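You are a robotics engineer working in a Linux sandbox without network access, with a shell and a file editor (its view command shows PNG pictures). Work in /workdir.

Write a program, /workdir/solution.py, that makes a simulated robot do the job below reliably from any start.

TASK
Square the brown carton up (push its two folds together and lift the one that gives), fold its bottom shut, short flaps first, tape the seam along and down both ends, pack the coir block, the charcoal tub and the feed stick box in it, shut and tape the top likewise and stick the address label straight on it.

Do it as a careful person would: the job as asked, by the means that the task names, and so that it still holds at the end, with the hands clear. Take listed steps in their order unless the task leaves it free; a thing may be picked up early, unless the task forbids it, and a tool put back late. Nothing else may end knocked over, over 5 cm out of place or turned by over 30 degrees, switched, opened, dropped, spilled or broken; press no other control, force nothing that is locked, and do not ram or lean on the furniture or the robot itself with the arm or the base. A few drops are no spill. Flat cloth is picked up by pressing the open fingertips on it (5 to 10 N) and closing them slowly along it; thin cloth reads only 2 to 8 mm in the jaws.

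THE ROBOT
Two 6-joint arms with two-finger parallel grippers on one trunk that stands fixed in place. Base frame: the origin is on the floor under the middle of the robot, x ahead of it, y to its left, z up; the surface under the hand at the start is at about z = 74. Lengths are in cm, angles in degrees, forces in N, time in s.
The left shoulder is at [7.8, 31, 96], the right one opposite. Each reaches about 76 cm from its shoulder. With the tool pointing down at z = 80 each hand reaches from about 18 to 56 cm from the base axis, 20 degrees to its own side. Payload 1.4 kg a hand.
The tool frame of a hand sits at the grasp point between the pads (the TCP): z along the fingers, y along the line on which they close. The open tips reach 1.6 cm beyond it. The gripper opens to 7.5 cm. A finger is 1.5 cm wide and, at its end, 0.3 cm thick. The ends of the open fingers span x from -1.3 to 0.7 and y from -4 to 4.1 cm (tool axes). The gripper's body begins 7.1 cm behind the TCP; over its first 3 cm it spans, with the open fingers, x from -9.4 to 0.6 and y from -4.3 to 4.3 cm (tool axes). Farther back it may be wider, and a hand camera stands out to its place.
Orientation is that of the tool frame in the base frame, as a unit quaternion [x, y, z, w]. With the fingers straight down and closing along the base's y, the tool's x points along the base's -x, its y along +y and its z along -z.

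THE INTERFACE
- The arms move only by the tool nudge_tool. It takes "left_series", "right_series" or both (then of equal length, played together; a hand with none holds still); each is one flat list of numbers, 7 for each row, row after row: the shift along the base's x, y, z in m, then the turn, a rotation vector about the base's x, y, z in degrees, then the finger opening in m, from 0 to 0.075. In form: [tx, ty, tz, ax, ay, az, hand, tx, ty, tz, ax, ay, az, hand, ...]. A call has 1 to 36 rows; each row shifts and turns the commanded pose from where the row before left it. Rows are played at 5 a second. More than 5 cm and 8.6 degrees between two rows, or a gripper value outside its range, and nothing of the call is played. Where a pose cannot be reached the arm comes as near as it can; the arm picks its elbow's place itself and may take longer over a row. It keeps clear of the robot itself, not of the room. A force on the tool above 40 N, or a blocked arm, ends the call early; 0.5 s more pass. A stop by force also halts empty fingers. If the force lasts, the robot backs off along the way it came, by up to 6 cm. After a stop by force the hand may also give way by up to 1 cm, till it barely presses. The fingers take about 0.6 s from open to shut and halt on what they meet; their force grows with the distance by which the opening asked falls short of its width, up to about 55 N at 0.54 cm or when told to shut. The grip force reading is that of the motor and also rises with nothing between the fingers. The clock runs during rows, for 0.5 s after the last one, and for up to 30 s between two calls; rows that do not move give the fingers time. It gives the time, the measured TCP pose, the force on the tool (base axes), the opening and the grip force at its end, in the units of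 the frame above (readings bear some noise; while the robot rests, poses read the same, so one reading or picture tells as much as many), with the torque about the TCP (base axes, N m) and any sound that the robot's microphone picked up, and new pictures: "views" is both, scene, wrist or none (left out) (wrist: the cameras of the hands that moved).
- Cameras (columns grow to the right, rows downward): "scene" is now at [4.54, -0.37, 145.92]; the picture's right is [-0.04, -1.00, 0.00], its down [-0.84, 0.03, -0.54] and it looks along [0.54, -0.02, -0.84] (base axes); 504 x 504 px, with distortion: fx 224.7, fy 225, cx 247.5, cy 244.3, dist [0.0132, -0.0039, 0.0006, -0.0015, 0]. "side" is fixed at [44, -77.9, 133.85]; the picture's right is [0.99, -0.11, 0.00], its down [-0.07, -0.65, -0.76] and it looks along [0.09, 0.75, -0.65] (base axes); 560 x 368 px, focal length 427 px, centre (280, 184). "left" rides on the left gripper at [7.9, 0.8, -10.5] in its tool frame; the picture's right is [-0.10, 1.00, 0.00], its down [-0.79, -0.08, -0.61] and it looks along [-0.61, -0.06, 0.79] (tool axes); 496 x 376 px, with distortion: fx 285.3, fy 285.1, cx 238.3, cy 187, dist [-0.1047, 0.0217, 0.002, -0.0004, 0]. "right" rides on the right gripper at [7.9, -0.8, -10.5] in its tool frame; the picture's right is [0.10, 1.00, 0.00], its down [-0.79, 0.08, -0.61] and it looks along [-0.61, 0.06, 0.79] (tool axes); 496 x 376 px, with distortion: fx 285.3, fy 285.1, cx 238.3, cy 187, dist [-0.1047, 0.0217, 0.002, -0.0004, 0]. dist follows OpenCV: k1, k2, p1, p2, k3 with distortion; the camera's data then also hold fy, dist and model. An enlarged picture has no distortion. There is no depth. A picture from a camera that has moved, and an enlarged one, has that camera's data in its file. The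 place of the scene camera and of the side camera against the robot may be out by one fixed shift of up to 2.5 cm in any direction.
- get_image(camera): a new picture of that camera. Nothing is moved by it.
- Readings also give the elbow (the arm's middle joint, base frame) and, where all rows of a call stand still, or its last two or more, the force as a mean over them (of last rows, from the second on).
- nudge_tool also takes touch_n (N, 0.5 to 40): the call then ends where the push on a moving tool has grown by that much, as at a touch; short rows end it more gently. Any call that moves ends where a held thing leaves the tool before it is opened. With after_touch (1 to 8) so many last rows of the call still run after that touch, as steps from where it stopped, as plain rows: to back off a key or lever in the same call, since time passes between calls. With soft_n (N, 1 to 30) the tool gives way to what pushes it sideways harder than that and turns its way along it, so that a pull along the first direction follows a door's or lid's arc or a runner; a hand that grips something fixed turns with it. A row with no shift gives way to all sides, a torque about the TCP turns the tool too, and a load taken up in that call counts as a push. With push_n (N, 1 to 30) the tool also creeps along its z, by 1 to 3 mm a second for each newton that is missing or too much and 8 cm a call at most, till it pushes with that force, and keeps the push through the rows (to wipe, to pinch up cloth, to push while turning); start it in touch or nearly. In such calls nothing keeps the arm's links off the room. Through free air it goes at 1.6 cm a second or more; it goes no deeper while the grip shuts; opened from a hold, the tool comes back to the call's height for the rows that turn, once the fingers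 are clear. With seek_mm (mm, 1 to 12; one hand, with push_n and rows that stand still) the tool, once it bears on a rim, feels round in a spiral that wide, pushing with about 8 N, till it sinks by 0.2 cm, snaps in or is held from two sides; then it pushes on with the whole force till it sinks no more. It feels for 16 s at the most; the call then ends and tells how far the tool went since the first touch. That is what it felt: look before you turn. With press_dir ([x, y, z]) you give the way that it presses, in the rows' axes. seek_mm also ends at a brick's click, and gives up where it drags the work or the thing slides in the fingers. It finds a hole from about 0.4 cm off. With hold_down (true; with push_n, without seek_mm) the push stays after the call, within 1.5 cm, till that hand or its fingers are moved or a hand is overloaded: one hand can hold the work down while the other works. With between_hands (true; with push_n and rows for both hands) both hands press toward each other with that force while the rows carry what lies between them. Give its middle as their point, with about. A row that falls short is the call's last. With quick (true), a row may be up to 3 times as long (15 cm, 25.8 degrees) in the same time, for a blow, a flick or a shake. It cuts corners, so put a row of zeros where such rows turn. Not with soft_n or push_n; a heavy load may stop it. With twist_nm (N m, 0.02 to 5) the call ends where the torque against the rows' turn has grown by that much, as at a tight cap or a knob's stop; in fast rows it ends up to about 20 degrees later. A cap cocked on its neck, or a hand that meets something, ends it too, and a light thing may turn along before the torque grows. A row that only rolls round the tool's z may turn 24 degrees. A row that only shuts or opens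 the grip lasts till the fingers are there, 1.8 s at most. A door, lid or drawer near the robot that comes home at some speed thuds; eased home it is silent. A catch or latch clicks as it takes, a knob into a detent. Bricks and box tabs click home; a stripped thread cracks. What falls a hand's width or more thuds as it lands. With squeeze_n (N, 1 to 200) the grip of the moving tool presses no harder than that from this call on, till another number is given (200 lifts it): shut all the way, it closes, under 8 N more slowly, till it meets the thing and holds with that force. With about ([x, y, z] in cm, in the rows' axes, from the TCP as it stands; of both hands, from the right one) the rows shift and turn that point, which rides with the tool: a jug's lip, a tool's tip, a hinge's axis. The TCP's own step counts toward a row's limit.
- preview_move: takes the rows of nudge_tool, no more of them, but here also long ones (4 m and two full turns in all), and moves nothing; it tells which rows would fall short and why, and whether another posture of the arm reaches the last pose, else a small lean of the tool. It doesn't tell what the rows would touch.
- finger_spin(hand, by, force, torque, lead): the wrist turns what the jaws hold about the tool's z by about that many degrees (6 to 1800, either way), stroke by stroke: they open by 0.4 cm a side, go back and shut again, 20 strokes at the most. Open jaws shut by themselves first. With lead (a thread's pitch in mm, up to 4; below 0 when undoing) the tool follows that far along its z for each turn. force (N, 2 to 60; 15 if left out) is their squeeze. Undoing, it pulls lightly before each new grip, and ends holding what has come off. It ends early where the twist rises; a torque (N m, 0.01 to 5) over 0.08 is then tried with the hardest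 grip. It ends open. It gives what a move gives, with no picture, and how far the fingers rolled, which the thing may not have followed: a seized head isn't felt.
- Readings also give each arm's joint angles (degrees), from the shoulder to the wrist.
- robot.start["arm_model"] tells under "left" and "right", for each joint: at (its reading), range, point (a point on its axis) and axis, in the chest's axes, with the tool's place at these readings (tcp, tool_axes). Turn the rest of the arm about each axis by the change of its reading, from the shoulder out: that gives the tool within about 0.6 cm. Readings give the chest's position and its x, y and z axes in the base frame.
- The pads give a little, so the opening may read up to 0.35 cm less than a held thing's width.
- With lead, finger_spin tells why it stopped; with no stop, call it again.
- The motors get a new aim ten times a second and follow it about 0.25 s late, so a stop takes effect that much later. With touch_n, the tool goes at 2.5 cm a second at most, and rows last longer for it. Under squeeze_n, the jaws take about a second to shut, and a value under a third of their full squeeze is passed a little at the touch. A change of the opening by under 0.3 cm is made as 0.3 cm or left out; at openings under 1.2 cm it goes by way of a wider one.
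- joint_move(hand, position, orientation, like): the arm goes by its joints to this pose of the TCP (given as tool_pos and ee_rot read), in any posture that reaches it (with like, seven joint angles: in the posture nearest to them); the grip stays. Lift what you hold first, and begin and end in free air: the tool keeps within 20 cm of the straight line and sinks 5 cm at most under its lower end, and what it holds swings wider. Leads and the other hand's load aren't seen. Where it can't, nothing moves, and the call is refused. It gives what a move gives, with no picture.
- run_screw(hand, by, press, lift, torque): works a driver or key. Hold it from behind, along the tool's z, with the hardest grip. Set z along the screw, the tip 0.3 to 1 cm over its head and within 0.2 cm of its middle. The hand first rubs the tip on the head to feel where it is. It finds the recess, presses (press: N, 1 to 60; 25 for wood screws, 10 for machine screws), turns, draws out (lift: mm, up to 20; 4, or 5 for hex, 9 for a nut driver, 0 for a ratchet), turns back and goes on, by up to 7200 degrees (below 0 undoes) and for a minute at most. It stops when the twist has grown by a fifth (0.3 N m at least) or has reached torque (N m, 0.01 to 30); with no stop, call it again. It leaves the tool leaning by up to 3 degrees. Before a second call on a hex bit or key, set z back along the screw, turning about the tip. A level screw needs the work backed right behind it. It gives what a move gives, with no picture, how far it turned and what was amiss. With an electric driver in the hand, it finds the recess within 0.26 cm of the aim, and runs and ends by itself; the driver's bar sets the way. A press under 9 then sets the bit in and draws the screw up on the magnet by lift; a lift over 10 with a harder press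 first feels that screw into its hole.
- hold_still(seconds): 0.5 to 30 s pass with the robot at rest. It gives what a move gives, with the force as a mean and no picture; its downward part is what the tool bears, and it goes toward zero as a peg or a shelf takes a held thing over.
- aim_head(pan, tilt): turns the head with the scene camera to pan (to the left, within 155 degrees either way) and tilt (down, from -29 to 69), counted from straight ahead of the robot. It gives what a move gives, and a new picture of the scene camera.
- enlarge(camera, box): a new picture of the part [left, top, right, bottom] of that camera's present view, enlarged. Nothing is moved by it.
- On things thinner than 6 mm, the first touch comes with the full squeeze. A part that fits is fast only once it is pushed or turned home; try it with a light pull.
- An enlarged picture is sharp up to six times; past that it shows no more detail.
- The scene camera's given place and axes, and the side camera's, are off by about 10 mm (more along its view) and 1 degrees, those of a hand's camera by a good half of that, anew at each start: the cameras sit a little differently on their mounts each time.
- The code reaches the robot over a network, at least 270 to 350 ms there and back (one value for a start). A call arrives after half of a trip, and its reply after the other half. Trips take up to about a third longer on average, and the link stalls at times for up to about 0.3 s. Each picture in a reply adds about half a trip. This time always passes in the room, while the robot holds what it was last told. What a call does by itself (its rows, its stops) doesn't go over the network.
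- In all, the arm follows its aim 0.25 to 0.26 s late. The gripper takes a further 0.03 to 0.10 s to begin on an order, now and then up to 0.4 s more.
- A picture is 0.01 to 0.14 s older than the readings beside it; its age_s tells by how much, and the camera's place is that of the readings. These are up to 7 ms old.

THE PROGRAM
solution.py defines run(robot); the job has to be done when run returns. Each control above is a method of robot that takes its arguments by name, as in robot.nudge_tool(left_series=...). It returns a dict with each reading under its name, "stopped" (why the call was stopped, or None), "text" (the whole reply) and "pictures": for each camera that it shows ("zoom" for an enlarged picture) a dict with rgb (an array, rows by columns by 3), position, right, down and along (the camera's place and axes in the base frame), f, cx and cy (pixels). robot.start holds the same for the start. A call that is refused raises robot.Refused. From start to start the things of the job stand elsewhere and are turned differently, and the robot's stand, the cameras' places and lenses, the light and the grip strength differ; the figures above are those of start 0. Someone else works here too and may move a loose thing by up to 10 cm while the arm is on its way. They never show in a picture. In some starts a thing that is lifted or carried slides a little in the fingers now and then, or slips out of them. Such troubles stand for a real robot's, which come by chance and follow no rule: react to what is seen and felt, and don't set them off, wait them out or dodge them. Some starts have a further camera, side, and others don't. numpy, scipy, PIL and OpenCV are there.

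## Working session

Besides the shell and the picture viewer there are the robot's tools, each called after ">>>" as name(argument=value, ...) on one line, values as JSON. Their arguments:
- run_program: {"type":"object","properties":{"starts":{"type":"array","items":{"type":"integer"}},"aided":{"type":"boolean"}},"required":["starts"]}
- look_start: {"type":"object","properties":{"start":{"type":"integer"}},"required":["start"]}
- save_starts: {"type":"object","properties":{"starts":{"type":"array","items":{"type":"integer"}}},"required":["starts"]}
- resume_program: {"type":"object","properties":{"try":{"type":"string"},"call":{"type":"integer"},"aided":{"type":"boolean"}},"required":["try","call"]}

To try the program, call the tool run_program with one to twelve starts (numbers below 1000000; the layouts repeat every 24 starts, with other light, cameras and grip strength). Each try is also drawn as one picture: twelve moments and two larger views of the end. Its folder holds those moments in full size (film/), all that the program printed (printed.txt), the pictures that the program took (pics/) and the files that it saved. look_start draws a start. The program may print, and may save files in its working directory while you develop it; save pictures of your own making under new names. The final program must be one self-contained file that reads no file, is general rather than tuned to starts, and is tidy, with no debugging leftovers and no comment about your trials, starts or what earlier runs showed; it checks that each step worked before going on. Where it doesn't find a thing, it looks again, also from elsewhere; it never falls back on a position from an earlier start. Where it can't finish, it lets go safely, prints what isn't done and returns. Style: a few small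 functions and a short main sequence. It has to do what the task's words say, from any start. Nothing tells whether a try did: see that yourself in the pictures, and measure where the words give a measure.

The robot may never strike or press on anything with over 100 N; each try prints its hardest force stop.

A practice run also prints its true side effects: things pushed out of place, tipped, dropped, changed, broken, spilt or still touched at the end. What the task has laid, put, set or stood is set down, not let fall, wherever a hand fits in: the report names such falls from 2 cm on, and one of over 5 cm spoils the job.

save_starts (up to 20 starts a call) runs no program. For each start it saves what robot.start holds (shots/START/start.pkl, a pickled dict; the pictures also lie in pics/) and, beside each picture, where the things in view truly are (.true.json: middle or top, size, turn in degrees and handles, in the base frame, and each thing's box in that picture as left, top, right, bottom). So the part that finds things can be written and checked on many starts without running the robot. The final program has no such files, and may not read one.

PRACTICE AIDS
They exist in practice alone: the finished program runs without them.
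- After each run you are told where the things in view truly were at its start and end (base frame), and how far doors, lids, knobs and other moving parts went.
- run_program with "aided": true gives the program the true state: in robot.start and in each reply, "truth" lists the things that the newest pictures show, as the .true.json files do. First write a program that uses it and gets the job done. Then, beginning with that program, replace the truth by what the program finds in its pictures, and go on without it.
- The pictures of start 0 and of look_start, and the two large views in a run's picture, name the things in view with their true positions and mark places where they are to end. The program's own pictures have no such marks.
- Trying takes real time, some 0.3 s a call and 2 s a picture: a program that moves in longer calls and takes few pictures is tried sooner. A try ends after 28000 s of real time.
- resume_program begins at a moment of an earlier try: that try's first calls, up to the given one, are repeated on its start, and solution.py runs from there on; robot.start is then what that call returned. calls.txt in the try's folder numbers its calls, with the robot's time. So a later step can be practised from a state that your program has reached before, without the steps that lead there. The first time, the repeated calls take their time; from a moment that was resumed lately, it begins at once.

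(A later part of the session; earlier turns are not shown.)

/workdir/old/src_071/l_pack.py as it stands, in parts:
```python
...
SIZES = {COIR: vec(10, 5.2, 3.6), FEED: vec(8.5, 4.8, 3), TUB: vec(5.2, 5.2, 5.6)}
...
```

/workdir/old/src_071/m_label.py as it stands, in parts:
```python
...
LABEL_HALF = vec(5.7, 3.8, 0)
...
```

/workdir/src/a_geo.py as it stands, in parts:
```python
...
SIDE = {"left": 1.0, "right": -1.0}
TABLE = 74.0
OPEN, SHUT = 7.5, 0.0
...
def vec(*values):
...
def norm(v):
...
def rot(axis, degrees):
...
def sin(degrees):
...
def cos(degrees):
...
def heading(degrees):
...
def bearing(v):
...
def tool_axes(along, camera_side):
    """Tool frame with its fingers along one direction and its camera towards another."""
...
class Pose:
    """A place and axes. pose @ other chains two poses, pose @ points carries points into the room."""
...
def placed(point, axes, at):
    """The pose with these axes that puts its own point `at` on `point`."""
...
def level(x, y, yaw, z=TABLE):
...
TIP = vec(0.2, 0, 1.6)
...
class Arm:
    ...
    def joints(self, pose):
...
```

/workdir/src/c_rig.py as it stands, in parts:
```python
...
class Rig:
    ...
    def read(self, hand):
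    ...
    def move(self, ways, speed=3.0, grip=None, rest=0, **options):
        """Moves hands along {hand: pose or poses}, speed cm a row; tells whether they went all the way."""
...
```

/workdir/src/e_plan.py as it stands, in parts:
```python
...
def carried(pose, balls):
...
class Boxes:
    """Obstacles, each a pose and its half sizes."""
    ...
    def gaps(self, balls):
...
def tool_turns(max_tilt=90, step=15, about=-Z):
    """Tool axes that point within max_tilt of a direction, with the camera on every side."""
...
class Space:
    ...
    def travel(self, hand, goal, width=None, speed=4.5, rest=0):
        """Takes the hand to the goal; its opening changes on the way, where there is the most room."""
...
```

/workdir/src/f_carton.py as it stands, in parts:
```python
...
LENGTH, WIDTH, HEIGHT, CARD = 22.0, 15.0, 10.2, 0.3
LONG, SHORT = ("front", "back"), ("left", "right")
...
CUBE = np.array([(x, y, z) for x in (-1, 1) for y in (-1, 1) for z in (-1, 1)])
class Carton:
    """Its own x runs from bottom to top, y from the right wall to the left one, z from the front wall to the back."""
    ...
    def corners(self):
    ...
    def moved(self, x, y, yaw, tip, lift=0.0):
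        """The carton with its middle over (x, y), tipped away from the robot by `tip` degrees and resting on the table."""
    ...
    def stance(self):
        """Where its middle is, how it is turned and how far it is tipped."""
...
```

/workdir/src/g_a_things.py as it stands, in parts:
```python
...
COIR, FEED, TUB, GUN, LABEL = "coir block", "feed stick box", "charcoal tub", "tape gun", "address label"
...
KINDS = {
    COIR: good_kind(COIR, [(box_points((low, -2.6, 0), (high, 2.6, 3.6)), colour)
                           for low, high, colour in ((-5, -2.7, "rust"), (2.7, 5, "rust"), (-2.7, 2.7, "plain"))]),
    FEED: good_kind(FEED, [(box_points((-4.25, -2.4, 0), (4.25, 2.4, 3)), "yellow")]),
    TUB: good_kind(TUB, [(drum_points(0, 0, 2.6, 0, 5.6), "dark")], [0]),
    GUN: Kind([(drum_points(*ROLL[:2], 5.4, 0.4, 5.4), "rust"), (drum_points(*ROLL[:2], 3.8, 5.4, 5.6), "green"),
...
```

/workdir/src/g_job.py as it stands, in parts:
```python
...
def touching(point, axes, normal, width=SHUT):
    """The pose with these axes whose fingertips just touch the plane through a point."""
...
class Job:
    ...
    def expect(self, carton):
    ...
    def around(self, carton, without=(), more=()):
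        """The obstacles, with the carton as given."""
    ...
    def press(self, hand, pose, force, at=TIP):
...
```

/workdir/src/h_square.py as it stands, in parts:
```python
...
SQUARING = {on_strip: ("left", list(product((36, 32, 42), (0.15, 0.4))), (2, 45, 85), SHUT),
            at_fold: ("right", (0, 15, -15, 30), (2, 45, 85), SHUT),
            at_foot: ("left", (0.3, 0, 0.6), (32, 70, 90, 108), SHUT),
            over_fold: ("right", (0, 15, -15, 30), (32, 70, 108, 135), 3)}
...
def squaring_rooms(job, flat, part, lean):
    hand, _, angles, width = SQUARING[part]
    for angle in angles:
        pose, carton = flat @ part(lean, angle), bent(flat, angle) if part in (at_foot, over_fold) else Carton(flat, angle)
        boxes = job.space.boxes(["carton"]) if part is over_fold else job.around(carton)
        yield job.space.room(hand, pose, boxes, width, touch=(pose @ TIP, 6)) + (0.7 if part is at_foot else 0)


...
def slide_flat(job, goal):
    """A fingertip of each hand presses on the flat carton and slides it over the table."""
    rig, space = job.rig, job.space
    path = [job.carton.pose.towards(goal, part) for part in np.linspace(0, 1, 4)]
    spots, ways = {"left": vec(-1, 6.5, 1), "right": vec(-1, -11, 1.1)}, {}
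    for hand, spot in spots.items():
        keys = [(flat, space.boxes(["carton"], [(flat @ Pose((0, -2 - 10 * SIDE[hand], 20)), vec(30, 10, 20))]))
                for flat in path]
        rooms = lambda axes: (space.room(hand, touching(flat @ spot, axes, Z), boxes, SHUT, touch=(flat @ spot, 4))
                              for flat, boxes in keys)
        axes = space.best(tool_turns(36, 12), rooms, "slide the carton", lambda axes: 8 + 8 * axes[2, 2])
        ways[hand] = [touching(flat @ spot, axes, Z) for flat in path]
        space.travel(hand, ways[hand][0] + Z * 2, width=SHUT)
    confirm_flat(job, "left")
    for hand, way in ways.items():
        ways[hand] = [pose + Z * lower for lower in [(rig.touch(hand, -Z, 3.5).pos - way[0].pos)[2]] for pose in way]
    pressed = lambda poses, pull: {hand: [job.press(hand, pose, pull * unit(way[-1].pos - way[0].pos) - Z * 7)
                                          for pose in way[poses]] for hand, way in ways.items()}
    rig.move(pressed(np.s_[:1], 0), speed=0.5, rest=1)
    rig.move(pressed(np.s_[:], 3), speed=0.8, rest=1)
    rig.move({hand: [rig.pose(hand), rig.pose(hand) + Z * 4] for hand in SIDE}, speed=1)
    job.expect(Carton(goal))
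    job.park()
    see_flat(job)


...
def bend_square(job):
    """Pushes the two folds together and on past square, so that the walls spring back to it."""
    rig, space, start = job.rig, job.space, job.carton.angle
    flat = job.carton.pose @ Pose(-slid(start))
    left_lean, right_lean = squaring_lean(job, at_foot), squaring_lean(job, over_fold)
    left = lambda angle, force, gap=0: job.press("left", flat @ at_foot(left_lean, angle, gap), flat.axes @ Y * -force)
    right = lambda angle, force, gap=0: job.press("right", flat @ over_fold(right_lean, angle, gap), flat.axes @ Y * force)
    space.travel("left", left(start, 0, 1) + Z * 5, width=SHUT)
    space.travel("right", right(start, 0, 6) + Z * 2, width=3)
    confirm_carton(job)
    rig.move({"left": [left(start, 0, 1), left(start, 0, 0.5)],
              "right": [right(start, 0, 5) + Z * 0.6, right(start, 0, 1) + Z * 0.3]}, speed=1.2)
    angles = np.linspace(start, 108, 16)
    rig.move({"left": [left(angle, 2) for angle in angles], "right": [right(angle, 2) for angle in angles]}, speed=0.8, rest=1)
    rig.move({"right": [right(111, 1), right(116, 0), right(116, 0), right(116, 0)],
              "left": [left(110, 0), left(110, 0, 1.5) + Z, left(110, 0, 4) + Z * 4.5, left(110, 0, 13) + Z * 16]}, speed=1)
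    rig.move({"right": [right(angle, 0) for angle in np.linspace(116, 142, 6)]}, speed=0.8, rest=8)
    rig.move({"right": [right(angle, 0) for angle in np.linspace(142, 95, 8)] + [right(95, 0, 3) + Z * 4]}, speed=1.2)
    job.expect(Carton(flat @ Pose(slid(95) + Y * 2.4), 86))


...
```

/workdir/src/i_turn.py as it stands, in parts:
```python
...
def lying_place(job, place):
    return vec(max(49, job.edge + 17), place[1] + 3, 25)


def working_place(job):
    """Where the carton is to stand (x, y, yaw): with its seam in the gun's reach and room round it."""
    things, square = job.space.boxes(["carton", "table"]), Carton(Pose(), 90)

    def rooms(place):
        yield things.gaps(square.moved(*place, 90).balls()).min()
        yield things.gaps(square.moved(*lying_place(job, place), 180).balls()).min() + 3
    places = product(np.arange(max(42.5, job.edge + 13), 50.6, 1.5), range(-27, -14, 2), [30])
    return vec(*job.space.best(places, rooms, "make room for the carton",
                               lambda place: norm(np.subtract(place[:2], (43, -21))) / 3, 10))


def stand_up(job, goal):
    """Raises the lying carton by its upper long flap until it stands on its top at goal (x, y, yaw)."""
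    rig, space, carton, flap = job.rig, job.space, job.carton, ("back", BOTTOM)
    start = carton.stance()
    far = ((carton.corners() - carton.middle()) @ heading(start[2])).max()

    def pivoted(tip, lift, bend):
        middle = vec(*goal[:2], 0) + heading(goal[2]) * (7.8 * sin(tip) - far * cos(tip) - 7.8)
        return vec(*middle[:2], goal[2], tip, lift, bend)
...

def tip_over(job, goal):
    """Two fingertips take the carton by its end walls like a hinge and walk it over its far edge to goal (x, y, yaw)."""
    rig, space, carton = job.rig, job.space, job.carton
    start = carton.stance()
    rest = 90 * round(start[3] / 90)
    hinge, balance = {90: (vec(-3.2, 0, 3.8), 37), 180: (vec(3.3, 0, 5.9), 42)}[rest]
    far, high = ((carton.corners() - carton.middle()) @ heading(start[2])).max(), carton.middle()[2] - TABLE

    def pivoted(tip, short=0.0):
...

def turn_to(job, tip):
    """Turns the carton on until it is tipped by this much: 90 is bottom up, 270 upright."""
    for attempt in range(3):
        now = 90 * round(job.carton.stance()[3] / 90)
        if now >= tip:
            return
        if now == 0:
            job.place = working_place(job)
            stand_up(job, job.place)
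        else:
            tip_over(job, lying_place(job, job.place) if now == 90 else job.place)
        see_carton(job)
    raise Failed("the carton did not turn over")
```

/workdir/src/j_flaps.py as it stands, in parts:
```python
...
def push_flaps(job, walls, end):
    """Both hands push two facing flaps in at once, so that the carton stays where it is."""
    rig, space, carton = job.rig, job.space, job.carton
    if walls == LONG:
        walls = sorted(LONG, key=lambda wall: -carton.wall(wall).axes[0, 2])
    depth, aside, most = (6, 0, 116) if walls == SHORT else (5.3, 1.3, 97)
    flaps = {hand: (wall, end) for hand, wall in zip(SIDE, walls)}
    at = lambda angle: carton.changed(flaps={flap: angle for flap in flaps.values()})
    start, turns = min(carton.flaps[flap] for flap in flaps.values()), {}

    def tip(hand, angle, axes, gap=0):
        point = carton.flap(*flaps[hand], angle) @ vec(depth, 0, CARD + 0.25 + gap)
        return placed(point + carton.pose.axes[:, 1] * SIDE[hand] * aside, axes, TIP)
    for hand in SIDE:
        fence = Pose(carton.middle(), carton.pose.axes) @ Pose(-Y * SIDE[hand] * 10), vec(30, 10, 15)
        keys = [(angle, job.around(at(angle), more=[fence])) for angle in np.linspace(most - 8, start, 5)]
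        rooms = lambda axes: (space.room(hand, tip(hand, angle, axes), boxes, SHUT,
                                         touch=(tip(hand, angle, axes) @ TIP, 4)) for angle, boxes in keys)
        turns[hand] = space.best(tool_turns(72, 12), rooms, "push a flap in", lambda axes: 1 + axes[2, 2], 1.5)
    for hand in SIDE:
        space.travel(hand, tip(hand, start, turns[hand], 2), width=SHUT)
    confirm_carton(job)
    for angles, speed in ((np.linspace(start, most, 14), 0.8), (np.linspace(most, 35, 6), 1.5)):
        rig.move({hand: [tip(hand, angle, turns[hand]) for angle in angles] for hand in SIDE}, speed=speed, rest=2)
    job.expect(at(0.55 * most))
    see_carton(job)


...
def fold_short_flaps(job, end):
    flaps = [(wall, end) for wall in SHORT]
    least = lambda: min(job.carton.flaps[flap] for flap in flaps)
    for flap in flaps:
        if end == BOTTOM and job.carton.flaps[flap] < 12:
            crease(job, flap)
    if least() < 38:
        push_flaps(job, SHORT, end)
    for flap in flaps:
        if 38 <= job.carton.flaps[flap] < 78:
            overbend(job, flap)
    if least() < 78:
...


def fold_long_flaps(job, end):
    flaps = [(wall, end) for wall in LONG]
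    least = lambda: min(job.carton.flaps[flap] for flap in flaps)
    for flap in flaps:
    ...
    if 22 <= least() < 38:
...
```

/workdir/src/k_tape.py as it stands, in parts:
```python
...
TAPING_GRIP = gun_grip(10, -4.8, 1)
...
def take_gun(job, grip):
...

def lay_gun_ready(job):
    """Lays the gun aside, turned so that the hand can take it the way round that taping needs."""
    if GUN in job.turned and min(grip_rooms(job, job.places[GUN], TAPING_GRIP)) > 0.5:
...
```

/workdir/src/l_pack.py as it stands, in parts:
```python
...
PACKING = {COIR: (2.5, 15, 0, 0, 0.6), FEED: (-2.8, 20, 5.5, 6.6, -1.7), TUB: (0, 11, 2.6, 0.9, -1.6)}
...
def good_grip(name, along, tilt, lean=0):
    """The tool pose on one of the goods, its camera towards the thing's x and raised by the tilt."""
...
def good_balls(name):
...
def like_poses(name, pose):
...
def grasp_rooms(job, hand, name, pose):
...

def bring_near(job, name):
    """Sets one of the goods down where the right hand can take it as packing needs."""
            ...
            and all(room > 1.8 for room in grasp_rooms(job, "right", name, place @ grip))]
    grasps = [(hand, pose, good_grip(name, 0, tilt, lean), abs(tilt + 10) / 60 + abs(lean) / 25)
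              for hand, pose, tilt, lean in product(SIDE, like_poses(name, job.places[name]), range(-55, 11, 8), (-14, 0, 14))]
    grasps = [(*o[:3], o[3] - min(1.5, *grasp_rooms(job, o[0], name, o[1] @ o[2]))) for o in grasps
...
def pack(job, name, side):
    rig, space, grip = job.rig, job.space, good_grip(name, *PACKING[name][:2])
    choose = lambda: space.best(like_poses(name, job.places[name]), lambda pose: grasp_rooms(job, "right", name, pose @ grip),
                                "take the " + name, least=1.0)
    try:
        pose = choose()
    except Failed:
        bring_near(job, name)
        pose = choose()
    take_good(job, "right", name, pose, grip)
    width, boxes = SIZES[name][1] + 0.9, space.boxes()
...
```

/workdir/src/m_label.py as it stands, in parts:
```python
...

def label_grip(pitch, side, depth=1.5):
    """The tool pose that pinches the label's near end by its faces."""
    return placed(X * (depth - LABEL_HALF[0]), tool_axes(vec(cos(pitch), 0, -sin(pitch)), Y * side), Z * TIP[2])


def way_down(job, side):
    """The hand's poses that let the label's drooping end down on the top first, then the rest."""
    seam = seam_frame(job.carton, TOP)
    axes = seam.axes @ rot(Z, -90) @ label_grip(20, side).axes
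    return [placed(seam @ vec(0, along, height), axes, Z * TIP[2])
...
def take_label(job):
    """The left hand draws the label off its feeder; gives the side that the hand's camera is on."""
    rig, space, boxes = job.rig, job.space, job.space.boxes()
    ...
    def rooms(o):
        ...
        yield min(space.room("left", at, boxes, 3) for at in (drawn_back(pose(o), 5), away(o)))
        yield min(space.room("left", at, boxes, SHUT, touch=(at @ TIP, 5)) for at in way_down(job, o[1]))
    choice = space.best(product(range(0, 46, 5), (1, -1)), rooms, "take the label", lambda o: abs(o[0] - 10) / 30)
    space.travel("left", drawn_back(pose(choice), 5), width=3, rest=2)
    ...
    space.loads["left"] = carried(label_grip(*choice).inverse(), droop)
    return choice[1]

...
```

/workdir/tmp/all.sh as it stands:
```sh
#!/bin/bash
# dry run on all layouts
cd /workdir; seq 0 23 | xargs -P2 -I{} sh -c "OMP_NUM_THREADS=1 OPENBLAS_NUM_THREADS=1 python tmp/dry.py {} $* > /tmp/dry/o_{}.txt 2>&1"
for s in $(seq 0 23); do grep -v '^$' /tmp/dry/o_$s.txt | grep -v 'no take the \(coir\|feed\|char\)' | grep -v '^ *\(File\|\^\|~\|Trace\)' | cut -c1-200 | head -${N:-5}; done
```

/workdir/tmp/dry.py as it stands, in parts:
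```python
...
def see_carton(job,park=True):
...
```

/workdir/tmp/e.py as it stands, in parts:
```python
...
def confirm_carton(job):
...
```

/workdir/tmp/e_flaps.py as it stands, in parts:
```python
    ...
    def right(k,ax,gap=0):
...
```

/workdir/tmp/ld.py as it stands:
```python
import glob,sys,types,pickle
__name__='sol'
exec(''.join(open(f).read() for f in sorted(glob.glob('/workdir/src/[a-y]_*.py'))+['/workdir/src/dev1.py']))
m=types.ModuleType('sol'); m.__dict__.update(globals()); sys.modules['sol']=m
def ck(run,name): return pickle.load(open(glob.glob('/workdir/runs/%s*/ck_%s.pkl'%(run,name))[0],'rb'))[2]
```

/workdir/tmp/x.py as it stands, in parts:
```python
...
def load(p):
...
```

```bash
cd /workdir; python - <<'E'
import re
def sub(f,a,b):
    s=open(f).read(); assert s.count(a)==1,(f,a,s.count(a)); open(f,'w').write(s.replace(a,b))
sub('src/i_turn.py','range(-27, -14, 2)','range(-25, -14, 2)')
sub('src/i_turn.py','(43, -21))) / 3, 10))','(43, -21))) / 3, 8, -1))')
sub('src/j_flaps.py','lambda axes: 1 + axes[2, 2], 1.5)','lambda axes: 1 + axes[2, 2], 1.5, -0.2)')
sub('src/h_square.py','''    hand, _, angles, width = SQUARING[part]
    for angle in angles:
        pose, carton = flat @ part(lean, angle), bent''','''    hand, _, angles, width = SQUARING[part]
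    for angle, gap in [(angle, 0) for angle in angles] + [(32, 4.5), (95, 3)] * (part is over_fold):
        pose, carton = flat @ part(lean, angle, gap) + Z * gap / 2, bent''')
sub('src/h_square.py','right(start, 0, 6) + Z * 2','right(start, 0, 4.5) + Z * 2')
sub('src/h_square.py','right(start, 0, 5) + Z * 0.6','right(start, 0, 4) + Z * 0.6')
sub('src/h_square.py','right(95, 0, 3) + Z * 4','right(95, 0, 3) + Z * 2.5')
sub('src/h_square.py','vec(-1, -11, 1.1)','vec(-1, -16, 1.1)')
sub('src/h_square.py','Pose((0, -2 - 10 * SIDE[hand], 20))','Pose((0, -5 - 10 * SIDE[hand], 20))')
E
cat > tmp/sub.py <<'E'
def sub(f,a,b):
    f='/workdir/src/'+f if '/' not in f else f
    s=open(f).read(); assert s.count(a)==1,(f,a,s.count(a)); open(f,'w').write(s.replace(a,b))
E
./m 0-15;  time tmp/all.sh
```

```text
 0 step 15 ok troubles 0 real 13
 1 step 15 ok troubles 0 real 12
 2 step 15 ok troubles 0 real 14
 3 step 15 ok troubles 0 real 13
 4 step 9 FAILED Failed('found no way to bring the feed stick box near') troubles 0 real 7
   no options bring the feed stick box near
 5 step 15 ok troubles 0 real 13
 6 step 15 ok troubles 0 real 12
 7 step 2 FAILED Failed('found no way to slide the carton') troubles 0 real 2
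   no slide the carton (array([ 0. ,  0.2, -1. ]), array([ 0.3, -0.9, -0.2])) [-0.19 -0.74 -1.2  -1.52]
   no slide the carton (array([ 0.2,  0.1, -1. ]), array([0.8, 0.6, 0.2])) [-1.56 -0.87 -0.24 -0.63]
    if _ONCE: globals()[step.__name__](job,*args)
    slide_flat(job, place)
 8 step 2 FAILED Failed('found no way to slide the carton') troubles 0 real 1
   no slide the carton (array([-0.4,  0.2, -0.9]), array([ 0.3, -0.9, -0.3])) [-0.04 -0.22 -0.31 -0.31]
   no slide the carton (array([ 0. ,  0.2, -1. ]), array([ 0.3, -0.9, -0.2])) [-0.04 -0.28 -0.41 -0.42]
    if _ONCE: globals()[step.__name__](job,*args)
    slide_flat(job, place)
 9 step 2 FAILED Failed('found no way to slide the carton') troubles 0 real 1
   no slide the carton (array([-0.2, -0.6, -0.8]), array([ 0.2,  0.8, -0.6])) [-0.1  -0.09 -0.13 -0.22]
   no slide the carton (array([-0.2,  0.4, -0.9]), array([ 0.3, -0.9, -0.4])) [-0.28 -0.11 -0.1   0.3 ]
    if _ONCE: globals()[step.__name__](job,*args)
    slide_flat(job, place)
10 step 15 ok troubles 0 real 13
11 step 9 FAILED Failed('found no way to bring the feed stick box near') troubles 0 real 9
   no options bring the feed stick box near
12 step 15 ok troubles 0 real 13
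13 step 15 ok troubles 0 real 14
14 step 15 ok troubles 0 real 14
15 step 15 ok troubles 0 real 14
16 step 15 ok troubles 0 real 15
   DRY: limit push_flaps:1466 trav. right [-19.  61.  14.  93. -36.  35.] -5
   DRY: limit push_flaps:1469 _dbg. right [-18.  57.  29.  93. -36.  36.] -5
17 step 15 ok troubles 0 real 14
18 step 2 FAILED Failed('found no way to slide the carton') troubles 0 real 1
   no slide the carton (array([ 0. , -0.6, -0.8]), array([ 0.3,  0.8, -0.6])) [-0.26 -0.12 -0.03 -0.03]
   no slide the carton (array([-0.2, -0.6, -0.8]), array([ 0.2,  0.8, -0.6])) [-0.57 -0.44 -0.36 -0.35]
    if _ONCE: globals()[step.__name__](job,*args)
    slide_flat(job, place)
19 step 15 ok troubles 0 real 13
20 step 8 FAILED Failed('found no way to bring the coir block near') troubles 0 real 8
   DRY: limit push_flaps:1466 trav. right [-16.  60.  14.  92. -36.  21.] -4
   DRY: limit push_flaps:1469 _dbg. right [-15.  57.  28.  92. -36.  22.] -4
   no options bring the coir block near
21 step 8 FAILED Failed('found no way to bring the coir block near') troubles 0 real 8
   no options bring the coir block near
22 step 15 ok troubles 0 real 13
23 step 8 FAILED Failed('found no way to bring the coir block near') troubles 0 real 9
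   no options bring the coir block near
real	2m8.348s
user	4m12.131s
sys	0m2.573s
```

```bash
cd /workdir; python - <<'E'
exec(open('tmp/sub.py').read())
s=open('src/l_pack.py').read()
a=s.index('def bring_near'); b=s.index('    grasps = [(hand, pose')
s=s[:a]+'''def near_places(job, name):
    """Free places on the table where the right hand could take one of the goods as packing needs."""
    grip, boxes = good_grip(name, *PACKING[name][:2]), job.space.boxes([name, "table"])
    leftmost, rated = min(12, max(job.homes[good].pos[1] for good in SIZES)), []
    for x, y, yaw in product(np.arange(job.edge + 4, 54, 2), np.arange(leftmost, -16, -2), range(0, 360, 20)):
        place = level(x, y, yaw)
        balls = carried(place, good_balls(name))
        room = min(2.2, boxes.gaps(balls).min() - 0.5, (balls[:, 0] - balls[:, 3]).min() - job.edge)
        if room > 0.6 and job.rig.arms["right"].joints(place @ grip)[1] > 3:
            rated.append((min(room, *grasp_rooms(job, "right", name, place @ grip)), place))
    best = max([1.0] + [room for room, _ in rated])
    return [place for room, place in rated if room > best - 0.4]


def bring_near(job, name):
    """Sets one of the goods down where the right hand can take it as packing needs."""
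    space, free = job.space, near_places(job, name)
'''+s[b:]
s=s.replace('''    choose = lambda: space.best(like_poses(name, job.places[name]), lambda pose: grasp_rooms(job, "right", name, pose @ grip),
                                "take the " + name, least=1.0)
    try:
        pose = choose()
    except Failed:
        bring_near(job, name)
        pose = choose()
''','''    rooms = lambda pose: grasp_rooms(job, "right", name, pose @ grip)
    if max(min(rooms(pose)) for pose in like_poses(name, job.places[name])) < 1:
        bring_near(job, name)
    pose = space.best(like_poses(name, job.places[name]), rooms, "take the " + name)
''')
open('src/l_pack.py','w').write(s)
s=open('src/h_square.py').read()
a=s.index('    spots, ways = {"left"'); b=s.index('        ways[hand] = [touching(flat @ spot')
s=s[:a]+'''    spots, ways, boxes = {"left": vec(-1, 6.5, 1), "right": vec(-1, -16, 1.1)}, {}, space.boxes(["carton"])
    for hand, spot in spots.items():
        others = ([space.balls("left", pose, SHUT) for pose in ways["left"]] if ways else
                  [carried(flat, np.array([(0, -19, 12, 11)])) for flat in path])
        rooms = lambda axes: (space.room(hand, touching(flat @ spot, axes, Z), boxes, SHUT, other, (flat @ spot, 4))
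                              for flat, other in zip(path, others))
        axes = space.best(tool_turns(48, 12), rooms, "slide the carton", lambda axes: 5 + 5 * axes[2, 2])
'''+s[b:]
open('src/h_square.py','w').write(s)
sub('j_flaps.py','''for angle in np.linspace(most - 8, start, 5)]''','''for angle in np.linspace(most - 8, start - 15, 6)]''')
sub('j_flaps.py','''tip(hand, start, turns[hand], 2), width''','''tip(hand, start - 15, turns[hand], 0.4), width''')
sub('j_flaps.py','''np.linspace(start, most, 14)''','''np.linspace(start - 10, most, 15)''')
E
./m 0-15;  time tmp/all.sh; grep -h "slide the" /tmp/dry/*/log.txt | cut -c1-120
```

```text
 0 step 15 ok troubles 0 real 15
 1 step 15 ok troubles 0 real 14
 2 step 15 ok troubles 0 real 17
 3 step 15 ok troubles 0 real 15
 4 step 15 ok troubles 0 real 14
 5 step 15 ok troubles 0 real 16
 6 step 15 ok troubles 0 real 14
 7 step 11 FAILED Failed('found no way to push a flap in') troubles 0 real 12
   no push a flap in (array([ 0.4,  0.8, -0.5]), array([-0.9,  0.2, -0.4])) [-0.63 -0.64 -0.2   1.34  2.77  2.24]
   no push a flap in (array([ 0.2,  0.4, -0.9]), array([-0.8, -0.5, -0.4])) [-0.65  0.68  2.24  2.65  2.53  1.13]
 8 step 15 ok troubles 0 real 15
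 9 step 15 ok troubles 0 real 16
10 step 15 ok troubles 0 real 14
11 step 15 ok troubles 0 real 15
12 step 15 ok troubles 0 real 15
13 step 15 ok troubles 0 real 15
14 step 15 ok troubles 0 real 14
15 step 15 ok troubles 0 real 15
16 step 15 ok troubles 0 real 16
17 step 15 ok troubles 0 real 17
18 step 15 ok troubles 0 real 14
19 step 15 ok troubles 0 real 14
20 step 15 ok troubles 0 real 16
21 step 9 FAILED Failed('found no way to bring the feed stick box near') troubles 0 real 10
   no options bring the feed stick box near
22 step 15 ok troubles 0 real 15
23 step 8 FAILED Failed('found no way to bring the coir block near') troubles 0 real 9
   no options bring the coir block near
   > slide the carton (array([ 0.2, -0.1, -1. ]), array([-0.6, -0.8, -0. ])) room 2.0 0s
   > slide the carton (array([ 0.,  0., -1.]), array([ 0.3, -1. ,  0. ])) room 2.5 0s
   > slide the carton (array([ 0.4, -0.2, -0.9]), array([-0.8, -0.6, -0.2])) room 3.2 0s
   > slide the carton (array([ 0.,  0., -1.]), array([ 0., -1.,  0.])) room 4.1 0s
   > slide the carton (array([ 0.2, -0.4, -0.9]), array([ 0. ,  0.9, -0.4])) room 2.7 0s
   > slide the carton (array([ 0.,  0., -1.]), array([ 0.3, -1. ,  0. ])) room 2.3 0s
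   > slide the carton (array([ 0.2, -0.1, -1. ]), array([-0.8, -0.6, -0.1])) room 2.4 0s
   > slide the carton (array([ 0.,  0., -1.]), array([ 0.3, -1. ,  0. ])) room 2.7 0s
   > slide the carton (array([ 0.4,  0. , -0.9]), array([-0.7, -0.6, -0.3])) room 2.4 0s
   > slide the carton (array([ 0.,  0., -1.]), array([ 0.3, -1. ,  0. ])) room 2.7 0s
   > slide the carton (array([ 0.2, -0.1, -1. ]), array([-0.8, -0.6, -0.1])) room 2.3 0s
   > slide the carton (array([ 0.,  0., -1.]), array([ 0.3, -1. ,  0. ])) room 2.9 0s
   > slide the carton (array([ 0.2, -0.1, -1. ]), array([-0.8, -0.6, -0.1])) room 2.5 0s
   > slide the carton (array([ 0.,  0., -1.]), array([ 0.3, -1. ,  0. ])) room 2.8 0s
   > slide the carton (array([ 0.2, -0.1, -1. ]), array([-0.6, -0.8, -0. ])) room 1.9 0s
   > slide the carton (array([ 0.,  0., -1.]), array([ 0.3, -1. ,  0. ])) room 2.0 0s
   > slide the carton (array([ 0.,  0., -1.]), array([0.8, 0.6, 0. ])) room 3.1 0s
   > slide the carton (array([ 0.,  0., -1.]), array([-0.8, -0.6,  0. ])) room 3.7 0s
   > slide the carton (array([ 0.4,  0. , -0.9]), array([-0.7, -0.6, -0.3])) room 2.4 0s
   > slide the carton (array([ 0.,  0., -1.]), array([ 0.3, -1. ,  0. ])) room 2.9 0s
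   > slide the carton (array([ 0.4, -0.5, -0.8]), array([0.8, 0.6, 0. ])) room 1.7 0s
   > slide the carton (array([ 0.,  0., -1.]), array([ 0., -1.,  0.])) room 4.1 0s
   > slide the carton (array([ 0.4, -0.2, -0.9]), array([-0.8, -0.6, -0.2])) room 3.3 0s
   > slide the carton (array([ 0.,  0., -1.]), array([ 0., -1.,  0.])) room 4.1 0s
   > slide the carton (array([ 0.4, -0.5, -0.8]), array([0.8, 0.6, 0. ])) room 1.4 0s
   > slide the carton (array([ 0.,  0., -1.]), array([ 0., -1.,  0.])) room 4.1 0s
   > slide the carton (array([ 0.,  0., -1.]), array([0.8, 0.6, 0. ])) room 2.1 0s
   > slide the carton (array([ 0.,  0., -1.]), array([ 0., -1.,  0.])) room 2.2 0s
   > slide the carton (array([ 0.2, -0.4, -0.9]), array([0.9, 0.3, 0.1])) room 2.3 0s
   > slide the carton (array([ 0.,  0., -1.]), array([ 0., -1.,  0.])) room 3.5 0s
   > slide the carton (array([ 0.4, -0.2, -0.9]), array([-0.8, -0.6, -0.2])) room 2.3 0s
   > slide the carton (array([ 0.,  0., -1.]), array([ 0., -1.,  0.])) room 4.1 0s
   > slide the carton (array([ 0.2, -0.1, -1. ]), array([-0.8, -0.6, -0.1])) room 2.3 0s
   > slide the carton (array([ 0.,  0., -1.]), array([ 0.3, -1. ,  0. ])) room 2.5 0s
real	3m1.156s
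user	5m52.110s
sys	0m2.695s
```

```bash
cd /workdir; python - <<'E'
exec(open('tmp/sub.py').read())
sub('j_flaps.py','(6, 0, 116)','(6, 0, 108)')
E
cat > tmp/t.py <<'E'
exec(open('/workdir/tmp/ld.py').read())
def plan_view(job,out='/workdir/tmp/a.png',extra=()):
    im=np.full((560,900,3),255,np.uint8); P=lambda p:(int(450-(p[1]+20)*9),int(560-(p[0]-15)*9))
    for n,bs in job.space.things.items():
        for pose,half in bs:
            if n!='table': cv2.polylines(im,[cv2.convexHull(np.array([P(p) for p in pose@(CUBE*half)]))],True,(0,0,0),1)
    cv2.line(im,P((job.edge,40)),P((job.edge,-80)),(0,0,255))
    for p in extra: cv2.circle(im,P(p.pos),2,(255,0,0),-1); cv2.line(im,P(p.pos),P(p@(X*1.5)),(255,0,0))
    return im
ims=[]
for s,k,name in((21,8,FEED),(23,7,COIR)):
    job=pickle.load(open('/tmp/dry/%d/ck_%d.pkl'%(s,k),'rb'))[2]; print(job.carton.stance())
    job.space.things={k:v for k,v in job.space.things.items() if k in('table',)}|{}
    F=near_places(job,name)
    job=pickle.load(open('/tmp/dry/%d/ck_%d.pkl'%(s,k),'rb'))[2]
    ims.append(plan_view(job,extra=F))
cv2.imwrite('tmp/a.png',np.vstack(ims))
E
python tmp/t.py
```

```text
[ 47.5 -25.   30.  270. ]Traceback (most recent call last):
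  File "/workdir/tmp/t.py", line 14, in <module>
    F=near_places(job,name)
  File "<string>", line 1797, in near_places
  File "<string>", line 724, in gaps
ValueError: operands could not be broadcast together with shapes (12,3) (0,1) 
```

View /workdir/tmp/a.png

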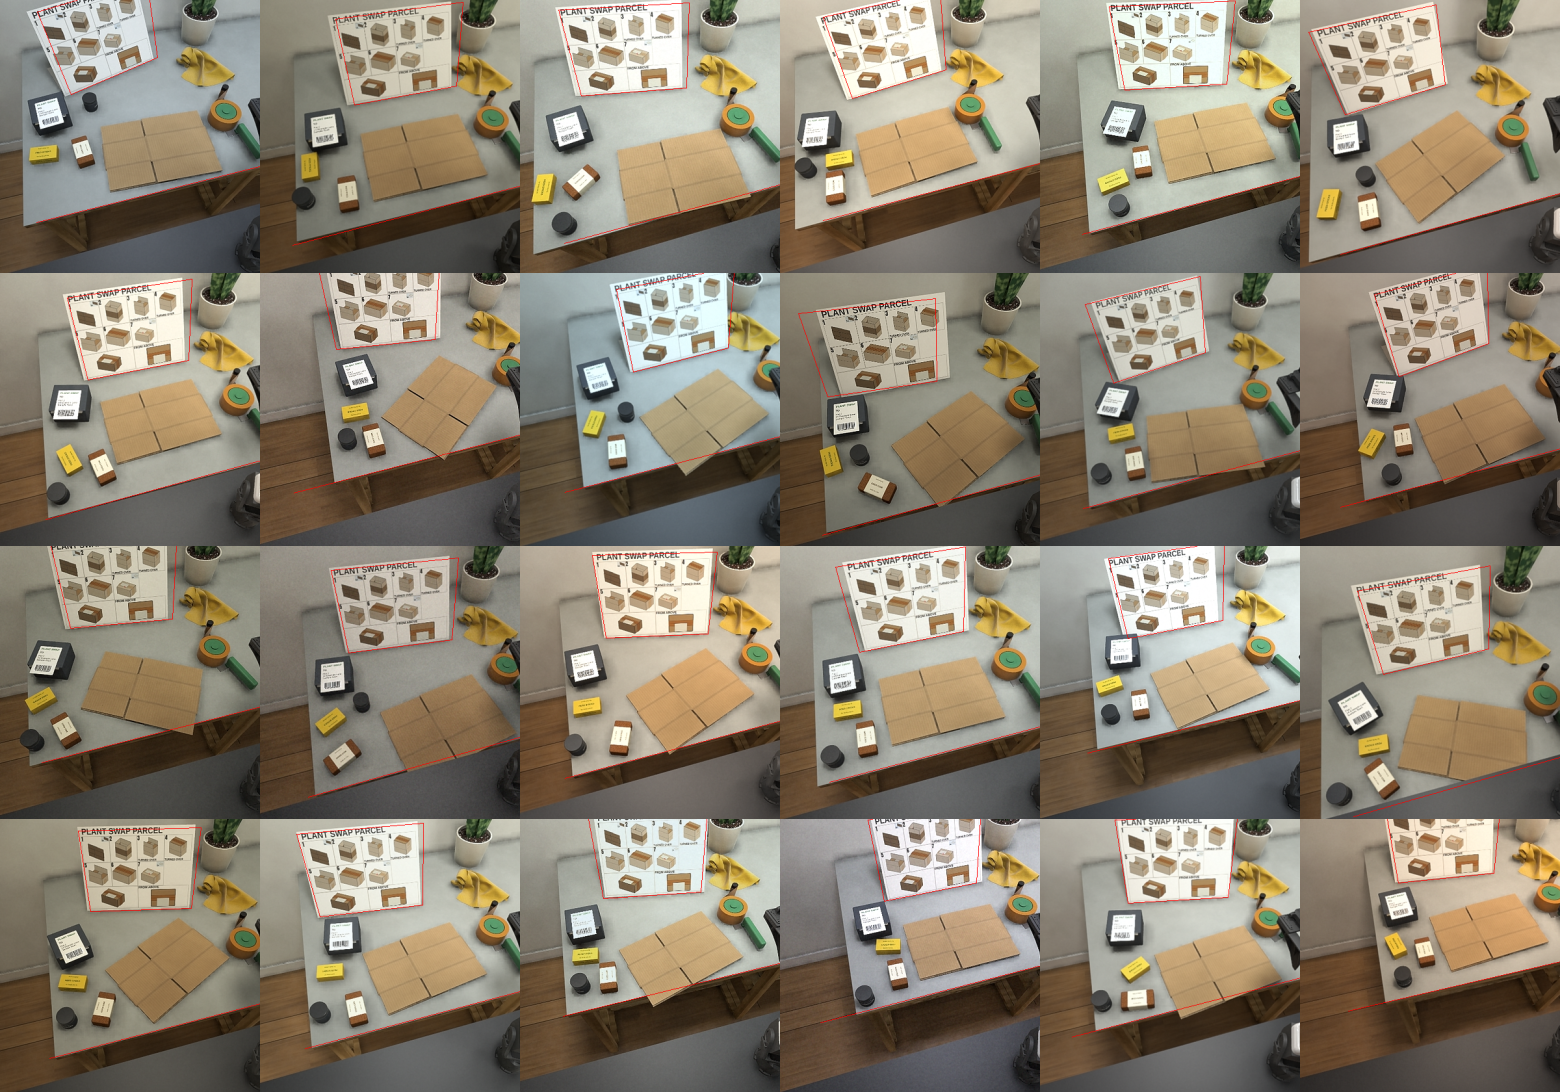

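```bash
cd /workdir; python - <<'E'
exec(open('tmp/sub.py').read())
sub('l_pack.py','''    leftmost, rated = min(12, max(job.homes[good].pos[1] for good in SIZES)), []
    for x, y, yaw in product(np.arange(job.edge + 4, 54, 2), np.arange(leftmost, -16, -2), range(0, 360, 20)):''','''    leftmost = max((home @ box @ (CUBE * half))[:, 1].max() for thing, home in job.homes.items()
                   for box, half in KINDS[thing].boxes)
    rated = []
    for x, y, yaw in product(np.arange(job.edge + 4, 54, 2), range(12, -16, -2), range(0, 360, 20)):''')
sub('l_pack.py','''(balls[:, 0] - balls[:, 3]).min() - job.edge)''','''(balls[:, 0] - balls[:, 3]).min() - job.edge, leftmost - balls[:, 1].max())''')
sub('tmp/t.py' if 0 else '/workdir/tmp/t.py',"if k in('table',)}|{}","if k in('table','poster','carton')}")
E
python tmp/t.py
```

```text
[ 47.5 -25.   30.  270. ]
[ 47.5 -25.   30.  270. ]
```

View /workdir/tmp/a.png

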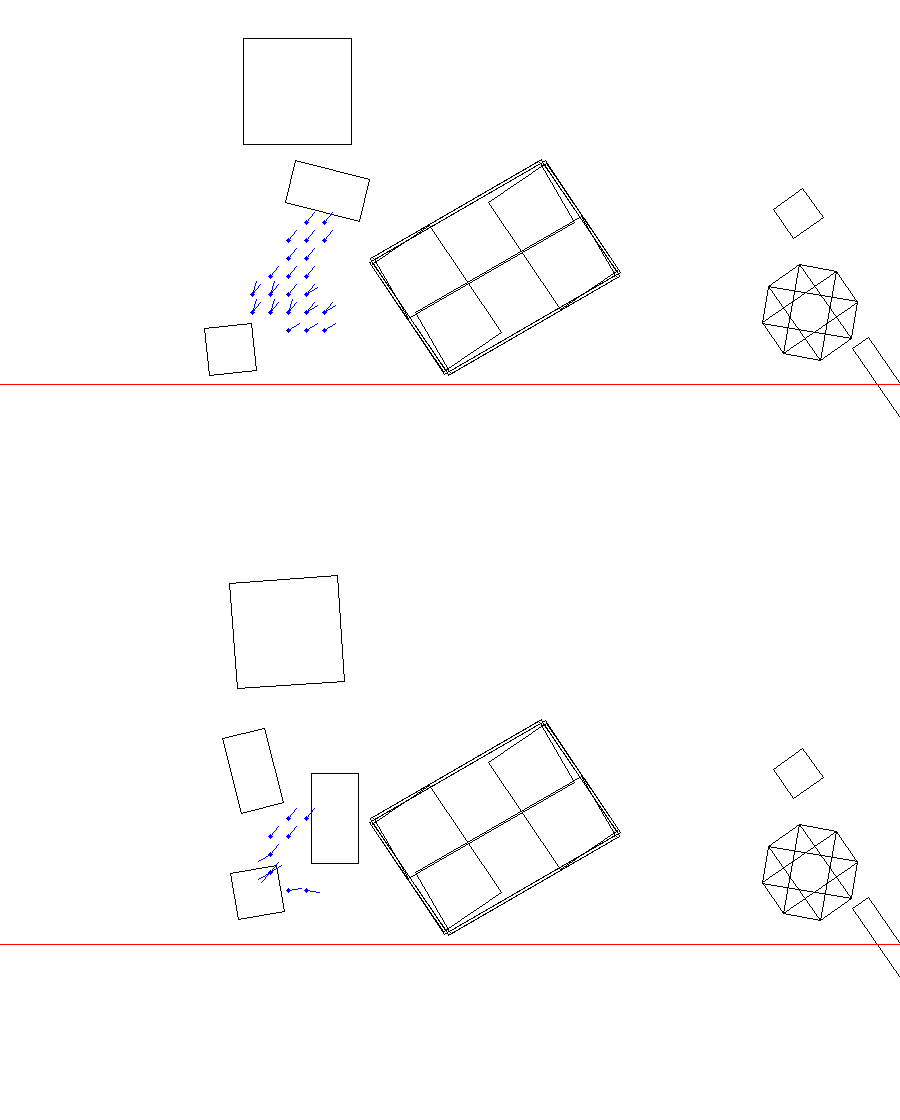

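```bash
cd /workdir; python - <<'E'
exec(open('tmp/sub.py').read())
s=open('src/i_turn.py').read()
a=s.index('def tip_over'); b=s.index('def turn_to')
s=s[:a]+'''def walk(job, states, hinge, most_roll):
    """Two fingertips take the carton by its end walls like a hinge and lead it through sixteen states."""
    rig, space = job.rig, job.space
    path = [job.carton.moved(*state) for state in states]
    keys = [(k, job.around(path[k])) for k in (0, 15, 7, 4, 11)]

    def pose(hand, axes, k, gap=0):
        state, rolled = path[k], min(states[k][3] - states[0][3], most_roll)
        out = state.pose.axes[:, 1] * SIDE[hand]
        point = state.pose @ hinge + out * (LENGTH / 2 + CARD + gap)
        return touching(point, rot(Z, states[k][2]) @ rot(Y, rolled) @ axes, out)
    turns = {}
    for hand, side in SIDE.items():
        rooms = lambda axes: (space.room(hand, pose(hand, axes, k, gap), boxes, SHUT,
                                         touch=(pose(hand, axes, k) @ TIP, 6)) for gap in (0, 2.5) for k, boxes in keys)
        turns[hand] = space.best(tool_turns(75, 15, -Y * side), rooms, "clamp the carton",
                                 lambda axes: 2 + 2 * side * axes[1, 2])

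    def clamp(steps, force, gap=0, **options):
        rig.move({hand: [job.press(hand, pose(hand, turns[hand], k, gap), -path[k].pose.axes[:, 1] * side * force)
                         for k in steps] for hand, side in SIDE.items()}, **options)
    for hand in SIDE:
        space.travel(hand, pose(hand, turns[hand], 0, 2.5), width=SHUT)
    confirm_carton(job)
    clamp([0], 0, speed=0.8)
    clamp([0], 12, speed=0.6, rest=1)
    for steps in (range(1, 9), range(9, 16)):
        clamp(steps, 12, speed=1.0, rest=1)
    clamp([15], 0, speed=0.6)
    clamp([15], 0, 2.5, speed=1)
    job.expect(path[-1])


def tip_over(job, goal):
    """Walks the carton over its far edge to goal (x, y, yaw)."""
    carton, start = job.carton, job.carton.stance()
    rest = 90 * round(start[3] / 90)
    hinge, balance = {90: (vec(-3.2, 0, 3.8), 37), 180: (vec(3.3, 0, 5.9), 42)}[rest]
    far, high = ((carton.corners() - carton.middle()) @ heading(start[2])).max(), carton.middle()[2] - TABLE

    def pivoted(tip, short=0.0):
        middle = vec(*goal[:2], 0) + heading(goal[2]) * (high * sin(tip) - far * cos(tip) - high - short)
        return vec(*middle[:2], goal[2], rest + tip, np.interp(tip - balance, (-5, 0, 12), (0.6, 0.6, 0)))
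    walk(job, [*np.linspace(vec(*start, 0), pivoted(balance - 4, 3), 8), pivoted(balance, 1.5),
               *(pivoted(tip) for tip in np.linspace(balance + 6, 90, 7))], hinge, balance)


def shift_to(job, goal):
    """Slides the standing carton to goal (x, y, yaw), unless it is near enough."""
    start = job.carton.stance()
    if norm(start[:2] - goal[:2]) > 3.5 or abs(start[2] - goal[2]) > 10:
        walk(job, np.linspace(vec(*start, 0), vec(*goal, start[3], 0), 16), vec(-1, 0, 7.8), 0)
        see_carton(job)


'''+s[b:]
s=s.replace('if now == 90 else job.place)','if now == 90 else packing_place(job))')
s=s.replace('''def stand_up(job''','''def packing_place(job):
    """The working place, or one further right if that leaves too little room to take the goods."""
    goods = Boxes([box for name in SIZES for box in job.space.things[name]])
    gap = goods.gaps(Carton(Pose(), 90).moved(*job.place, 270).balls()).min()
    return job.place - Y * (7.5 - gap) * (gap < 4)


def stand_up(job''')
open('src/i_turn.py','w').write(s)
sub('j_flaps.py','''    if least() < 38:
        push_flaps(job, SHORT, end)''','''    if least() < 38:
        shift_to(job, job.place)
        push_flaps(job, SHORT, end)''')
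sub('j_flaps.py','''    flaps = [(wall, end) for wall in LONG]
''','''    shift_to(job, job.place)
    flaps = [(wall, end) for wall in LONG]
''')
sub('k_tape.py','''    lay_gun_ready(job)
    take_gun(job, TAPING_GRIP)''','''    shift_to(job, job.place)
    lay_gun_ready(job)
    take_gun(job, TAPING_GRIP)''')
sub('l_pack.py','''    rig, space, grip = job.rig, job.space, good_grip(name, *PACKING[name][:2])
''','''    rig, space, grip = job.rig, job.space, good_grip(name, *PACKING[name][:2])
''')
E
./m 0-15;  time tmp/all.sh
```

```text
 0 step 15 ok troubles 0 real 16
 1 step 15 ok troubles 0 real 14
 2 step 15 ok troubles 0 real 17
 3 step 15 ok troubles 0 real 15
 4 step 15 ok troubles 0 real 15
 5 step 15 ok troubles 0 real 16
 6 step 15 ok troubles 0 real 14
 7 step 15 FAILED Failed('found no way to take the label') troubles 0 real 16
   no take the label 45 1 [-0.37  0.77  2.29]
   no take the label 40 1 [-0.83  1.07  2.29]
    if _ONCE: globals()[step.__name__](job,*args)
    way = way_down(job, take_label(job))
 8 step 15 ok troubles 0 real 15
 9 step 15 ok troubles 0 real 16
10 step 15 ok troubles 0 real 15
11 step 15 ok troubles 0 real 17
12 step 15 ok troubles 0 real 16
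13 step 15 ok troubles 0 real 16
14 step 15 ok troubles 0 real 16
15 step 15 ok troubles 0 real 16
16 step 15 ok troubles 0 real 17
   DRY: limit push_flaps:1485 trav. right [-20.  55.  35.  91. -36.  52.] -3
17 step 15 ok troubles 0 real 18
18 step 15 ok troubles 0 real 14
19 step 15 ok troubles 0 real 15
20 step 15 ok troubles 0 real 17
21 step 7 FAILED Failed('found no way to clamp the carton') troubles 0 real 9
   no clamp the carton (array([ 0.9,  0.3, -0.3]), array([-0.2, -0.3, -0.9])) [ 0.6   0.15  0.6   0.6   0.07  2.97 -0.08  3.07  3.07  1.26]
   no clamp the carton (array([ 0.8,  0.5, -0.2]), array([0.1, 0.2, 1. ])) [ 0.38  0.33  0.75  0.82  0.6   0.6  -0.82 -0.63  1.71 -0.38]
22 step 15 ok troubles 0 real 15
23 step 7 FAILED Failed('found no way to clamp the carton') troubles 0 real 9
   no clamp the carton (array([ 0.9,  0.3, -0.3]), array([-0.2, -0.3, -0.9])) [ 0.6   0.15  0.6   0.6   0.07  2.97 -0.1   3.07  3.07  1.24]
   no clamp the carton (array([ 0.9,  0.3, -0.3]), array([-0.3,  0.9, -0.2])) [ 0.99 -0.08  0.99  0.99  0.79  3.42 -0.88  2.87  3.42  0.44]
real	3m9.508s
user	6m8.255s
sys	0m2.752s
```

```bash
cd /workdir; python - <<'E'
exec(open('tmp/sub.py').read())
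sub('i_turn.py','job.edge + 17','job.edge + 15.5')
sub('i_turn.py','''                                 lambda axes: 2 + 2 * side * axes[1, 2])''','''                                 lambda axes: 2 + 2 * side * axes[1, 2], least=-0.1)''')
sub('m_label.py','''def label_grip(pitch, side, depth=1.5):''','''def label_grip(pitch, side, skew):''')
sub('m_label.py','''placed(X * (depth - LABEL_HALF[0]), tool_axes(vec(cos(pitch), 0, -sin(pitch)), Y * side), Z * TIP[2])''','''placed(X * (1.5 - LABEL_HALF[0]), rot(Z, skew) @ tool_axes(vec(cos(pitch), 0, -sin(pitch)), Y * side), Z * TIP[2])''')
sub('m_label.py','def way_down(job, side):','def way_down(job, side, skew):')
sub('m_label.py','label_grip(20, side).axes','label_grip(20, side, skew).axes')
sub('m_label.py','way_down(job, o[1]))','way_down(job, *o[1:]))')
sub('m_label.py','''product(range(0, 46, 5), (1, -1)), rooms, "take the label", lambda o: abs(o[0] - 10) / 30)''','''product(range(0, 46, 5), (1, -1), range(-30, 31, 10)), rooms, "take the label",
                        lambda o: abs(o[0] - 10) / 30 + abs(o[2]) / 30)''')
sub('m_label.py','return choice[1]','return choice[1:]')
sub('m_label.py',"gives the side that the hand's camera is on","gives the side and skew of its grip")
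sub('m_label.py','way_down(job, take_label(job))','way_down(job, *take_label(job))')
E
./m 0-15; for s in 7 21 23 16; do python tmp/dry.py $s | grep -v "no take the" | head -5 | cut -c1-200; done; grep -h "take the label" /tmp/dry/*/log.txt | cut -c1-50 | sort | uniq -c
```

```text
 7 step 15 ok troubles 0 real 15

21 step 9 FAILED Failed('found no way to bring the feed stick box near') troubles 0 real 9
   no options bring the feed stick box near
23 step 15 ok troubles 0 real 14

16 step 15 ok troubles 0 real 15
   DRY: limit push_flaps:1485 trav. right [-20.  55.  35.  91. -36.  52.] -3
      1    > take the label 10 -1 -20 room 1.0 0s
      1    > take the label 10 1 -20 room 2.6 0s
      1    > take the label 10 1 0 room 2.3 0s
      1    > take the label 10 1 room 1.9 0s
      6    > take the label 10 1 room 2.3 0s
      1    > take the label 15 1 room 1.9 0s
      2    > take the label 15 1 room 2.3 0s
      7    > take the label 20 1 room 2.3 0s
      2    > take the label 25 1 room 2.3 0s
      1    > take the label 35 1 room 2.3 0s
```

```bash
cd /workdir; cat > tmp/t.py <<'E'
exec(open('/workdir/tmp/ld.py').read())
job=pickle.load(open('/tmp/dry/21/ck_8.pkl','rb'))[2]; print(job.carton.stance()); name=FEED
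for sh in (0,3,6,30):
    job.expect(Carton(Pose(),90).moved(47.5,-25-sh,30,270))
    R=sorted([(min(grasp_rooms(job,h,name,p@good_grip(name,0,t,l))),h,round(bearing(p.axes[:,0])),t,l) for h,p,t,l in product(SIDE,like_poses(name,job.places[name]),range(-55,40,8),(-20,-14,-7,0,7,14,20))],key=lambda o:-o[0])
    print(sh,[(round(float(r[0]),1),*r[1:]) for r in R[:4]],len(near_places(job,name)))
E
python tmp/t.py
```

```text
[ 47.5  -30.78  30.   270.  ]
0 [(0.9, 'left', 76, -31, -20), (0.7, 'left', 76, -39, -20), (0.3, 'left', 76, -47, -20), (0.1, 'left', 76, -23, -20)] 1
3 [(0.9, 'left', 76, -31, -20), (0.7, 'left', 76, -39, -20), (0.3, 'left', 76, -47, -20), (0.1, 'left', 76, -23, -20)] 1
6 [(0.9, 'right', -104, -7, 20), (0.9, 'left', 76, -31, -20), (0.7, 'left', 76, -39, -20), (0.3, 'left', 76, -47, -20)] 6
30 [(1.5, 'right', -104, -47, 20), (1.4, 'right', -104, -39, 20), (1.4, 'right', -104, -23, 20), (1.4, 'right', -104, -31, 20)] 100
```

```bash
cd /workdir; python - <<'E'
exec(open('tmp/sub.py').read())
sub('l_pack.py','range(-55, 11, 8), (-14, 0, 14))]','range(-55, 11, 8), range(-20, 21, 10))]')
E
./m 0-15; for s in 21; do python tmp/dry.py $s | grep -v "no take the" | head -5 | cut -c1-200; done; ./m 0-5; tail -5 solution.py | cut -c1-100
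```

```text
21 step 11 FAILED Failed('found no free way for the right hand') troubles 0 real 12

        end='FAILED %r'%e; log(_tb.format_exc()[-700:])
    del globals()['print']
    if not DRY: _pk.dump(VIEWS,open('views.pkl','wb'))
    open('log.txt','w').write('\n'.join(LOG)+'\n'); open('trace.txt','w').write('\n'.join(TRACE)+'\n
    print('step',k,end,'troubles',sum(l.startswith('Trouble') for l in LOG),'real %.0f'%(time.time()
```

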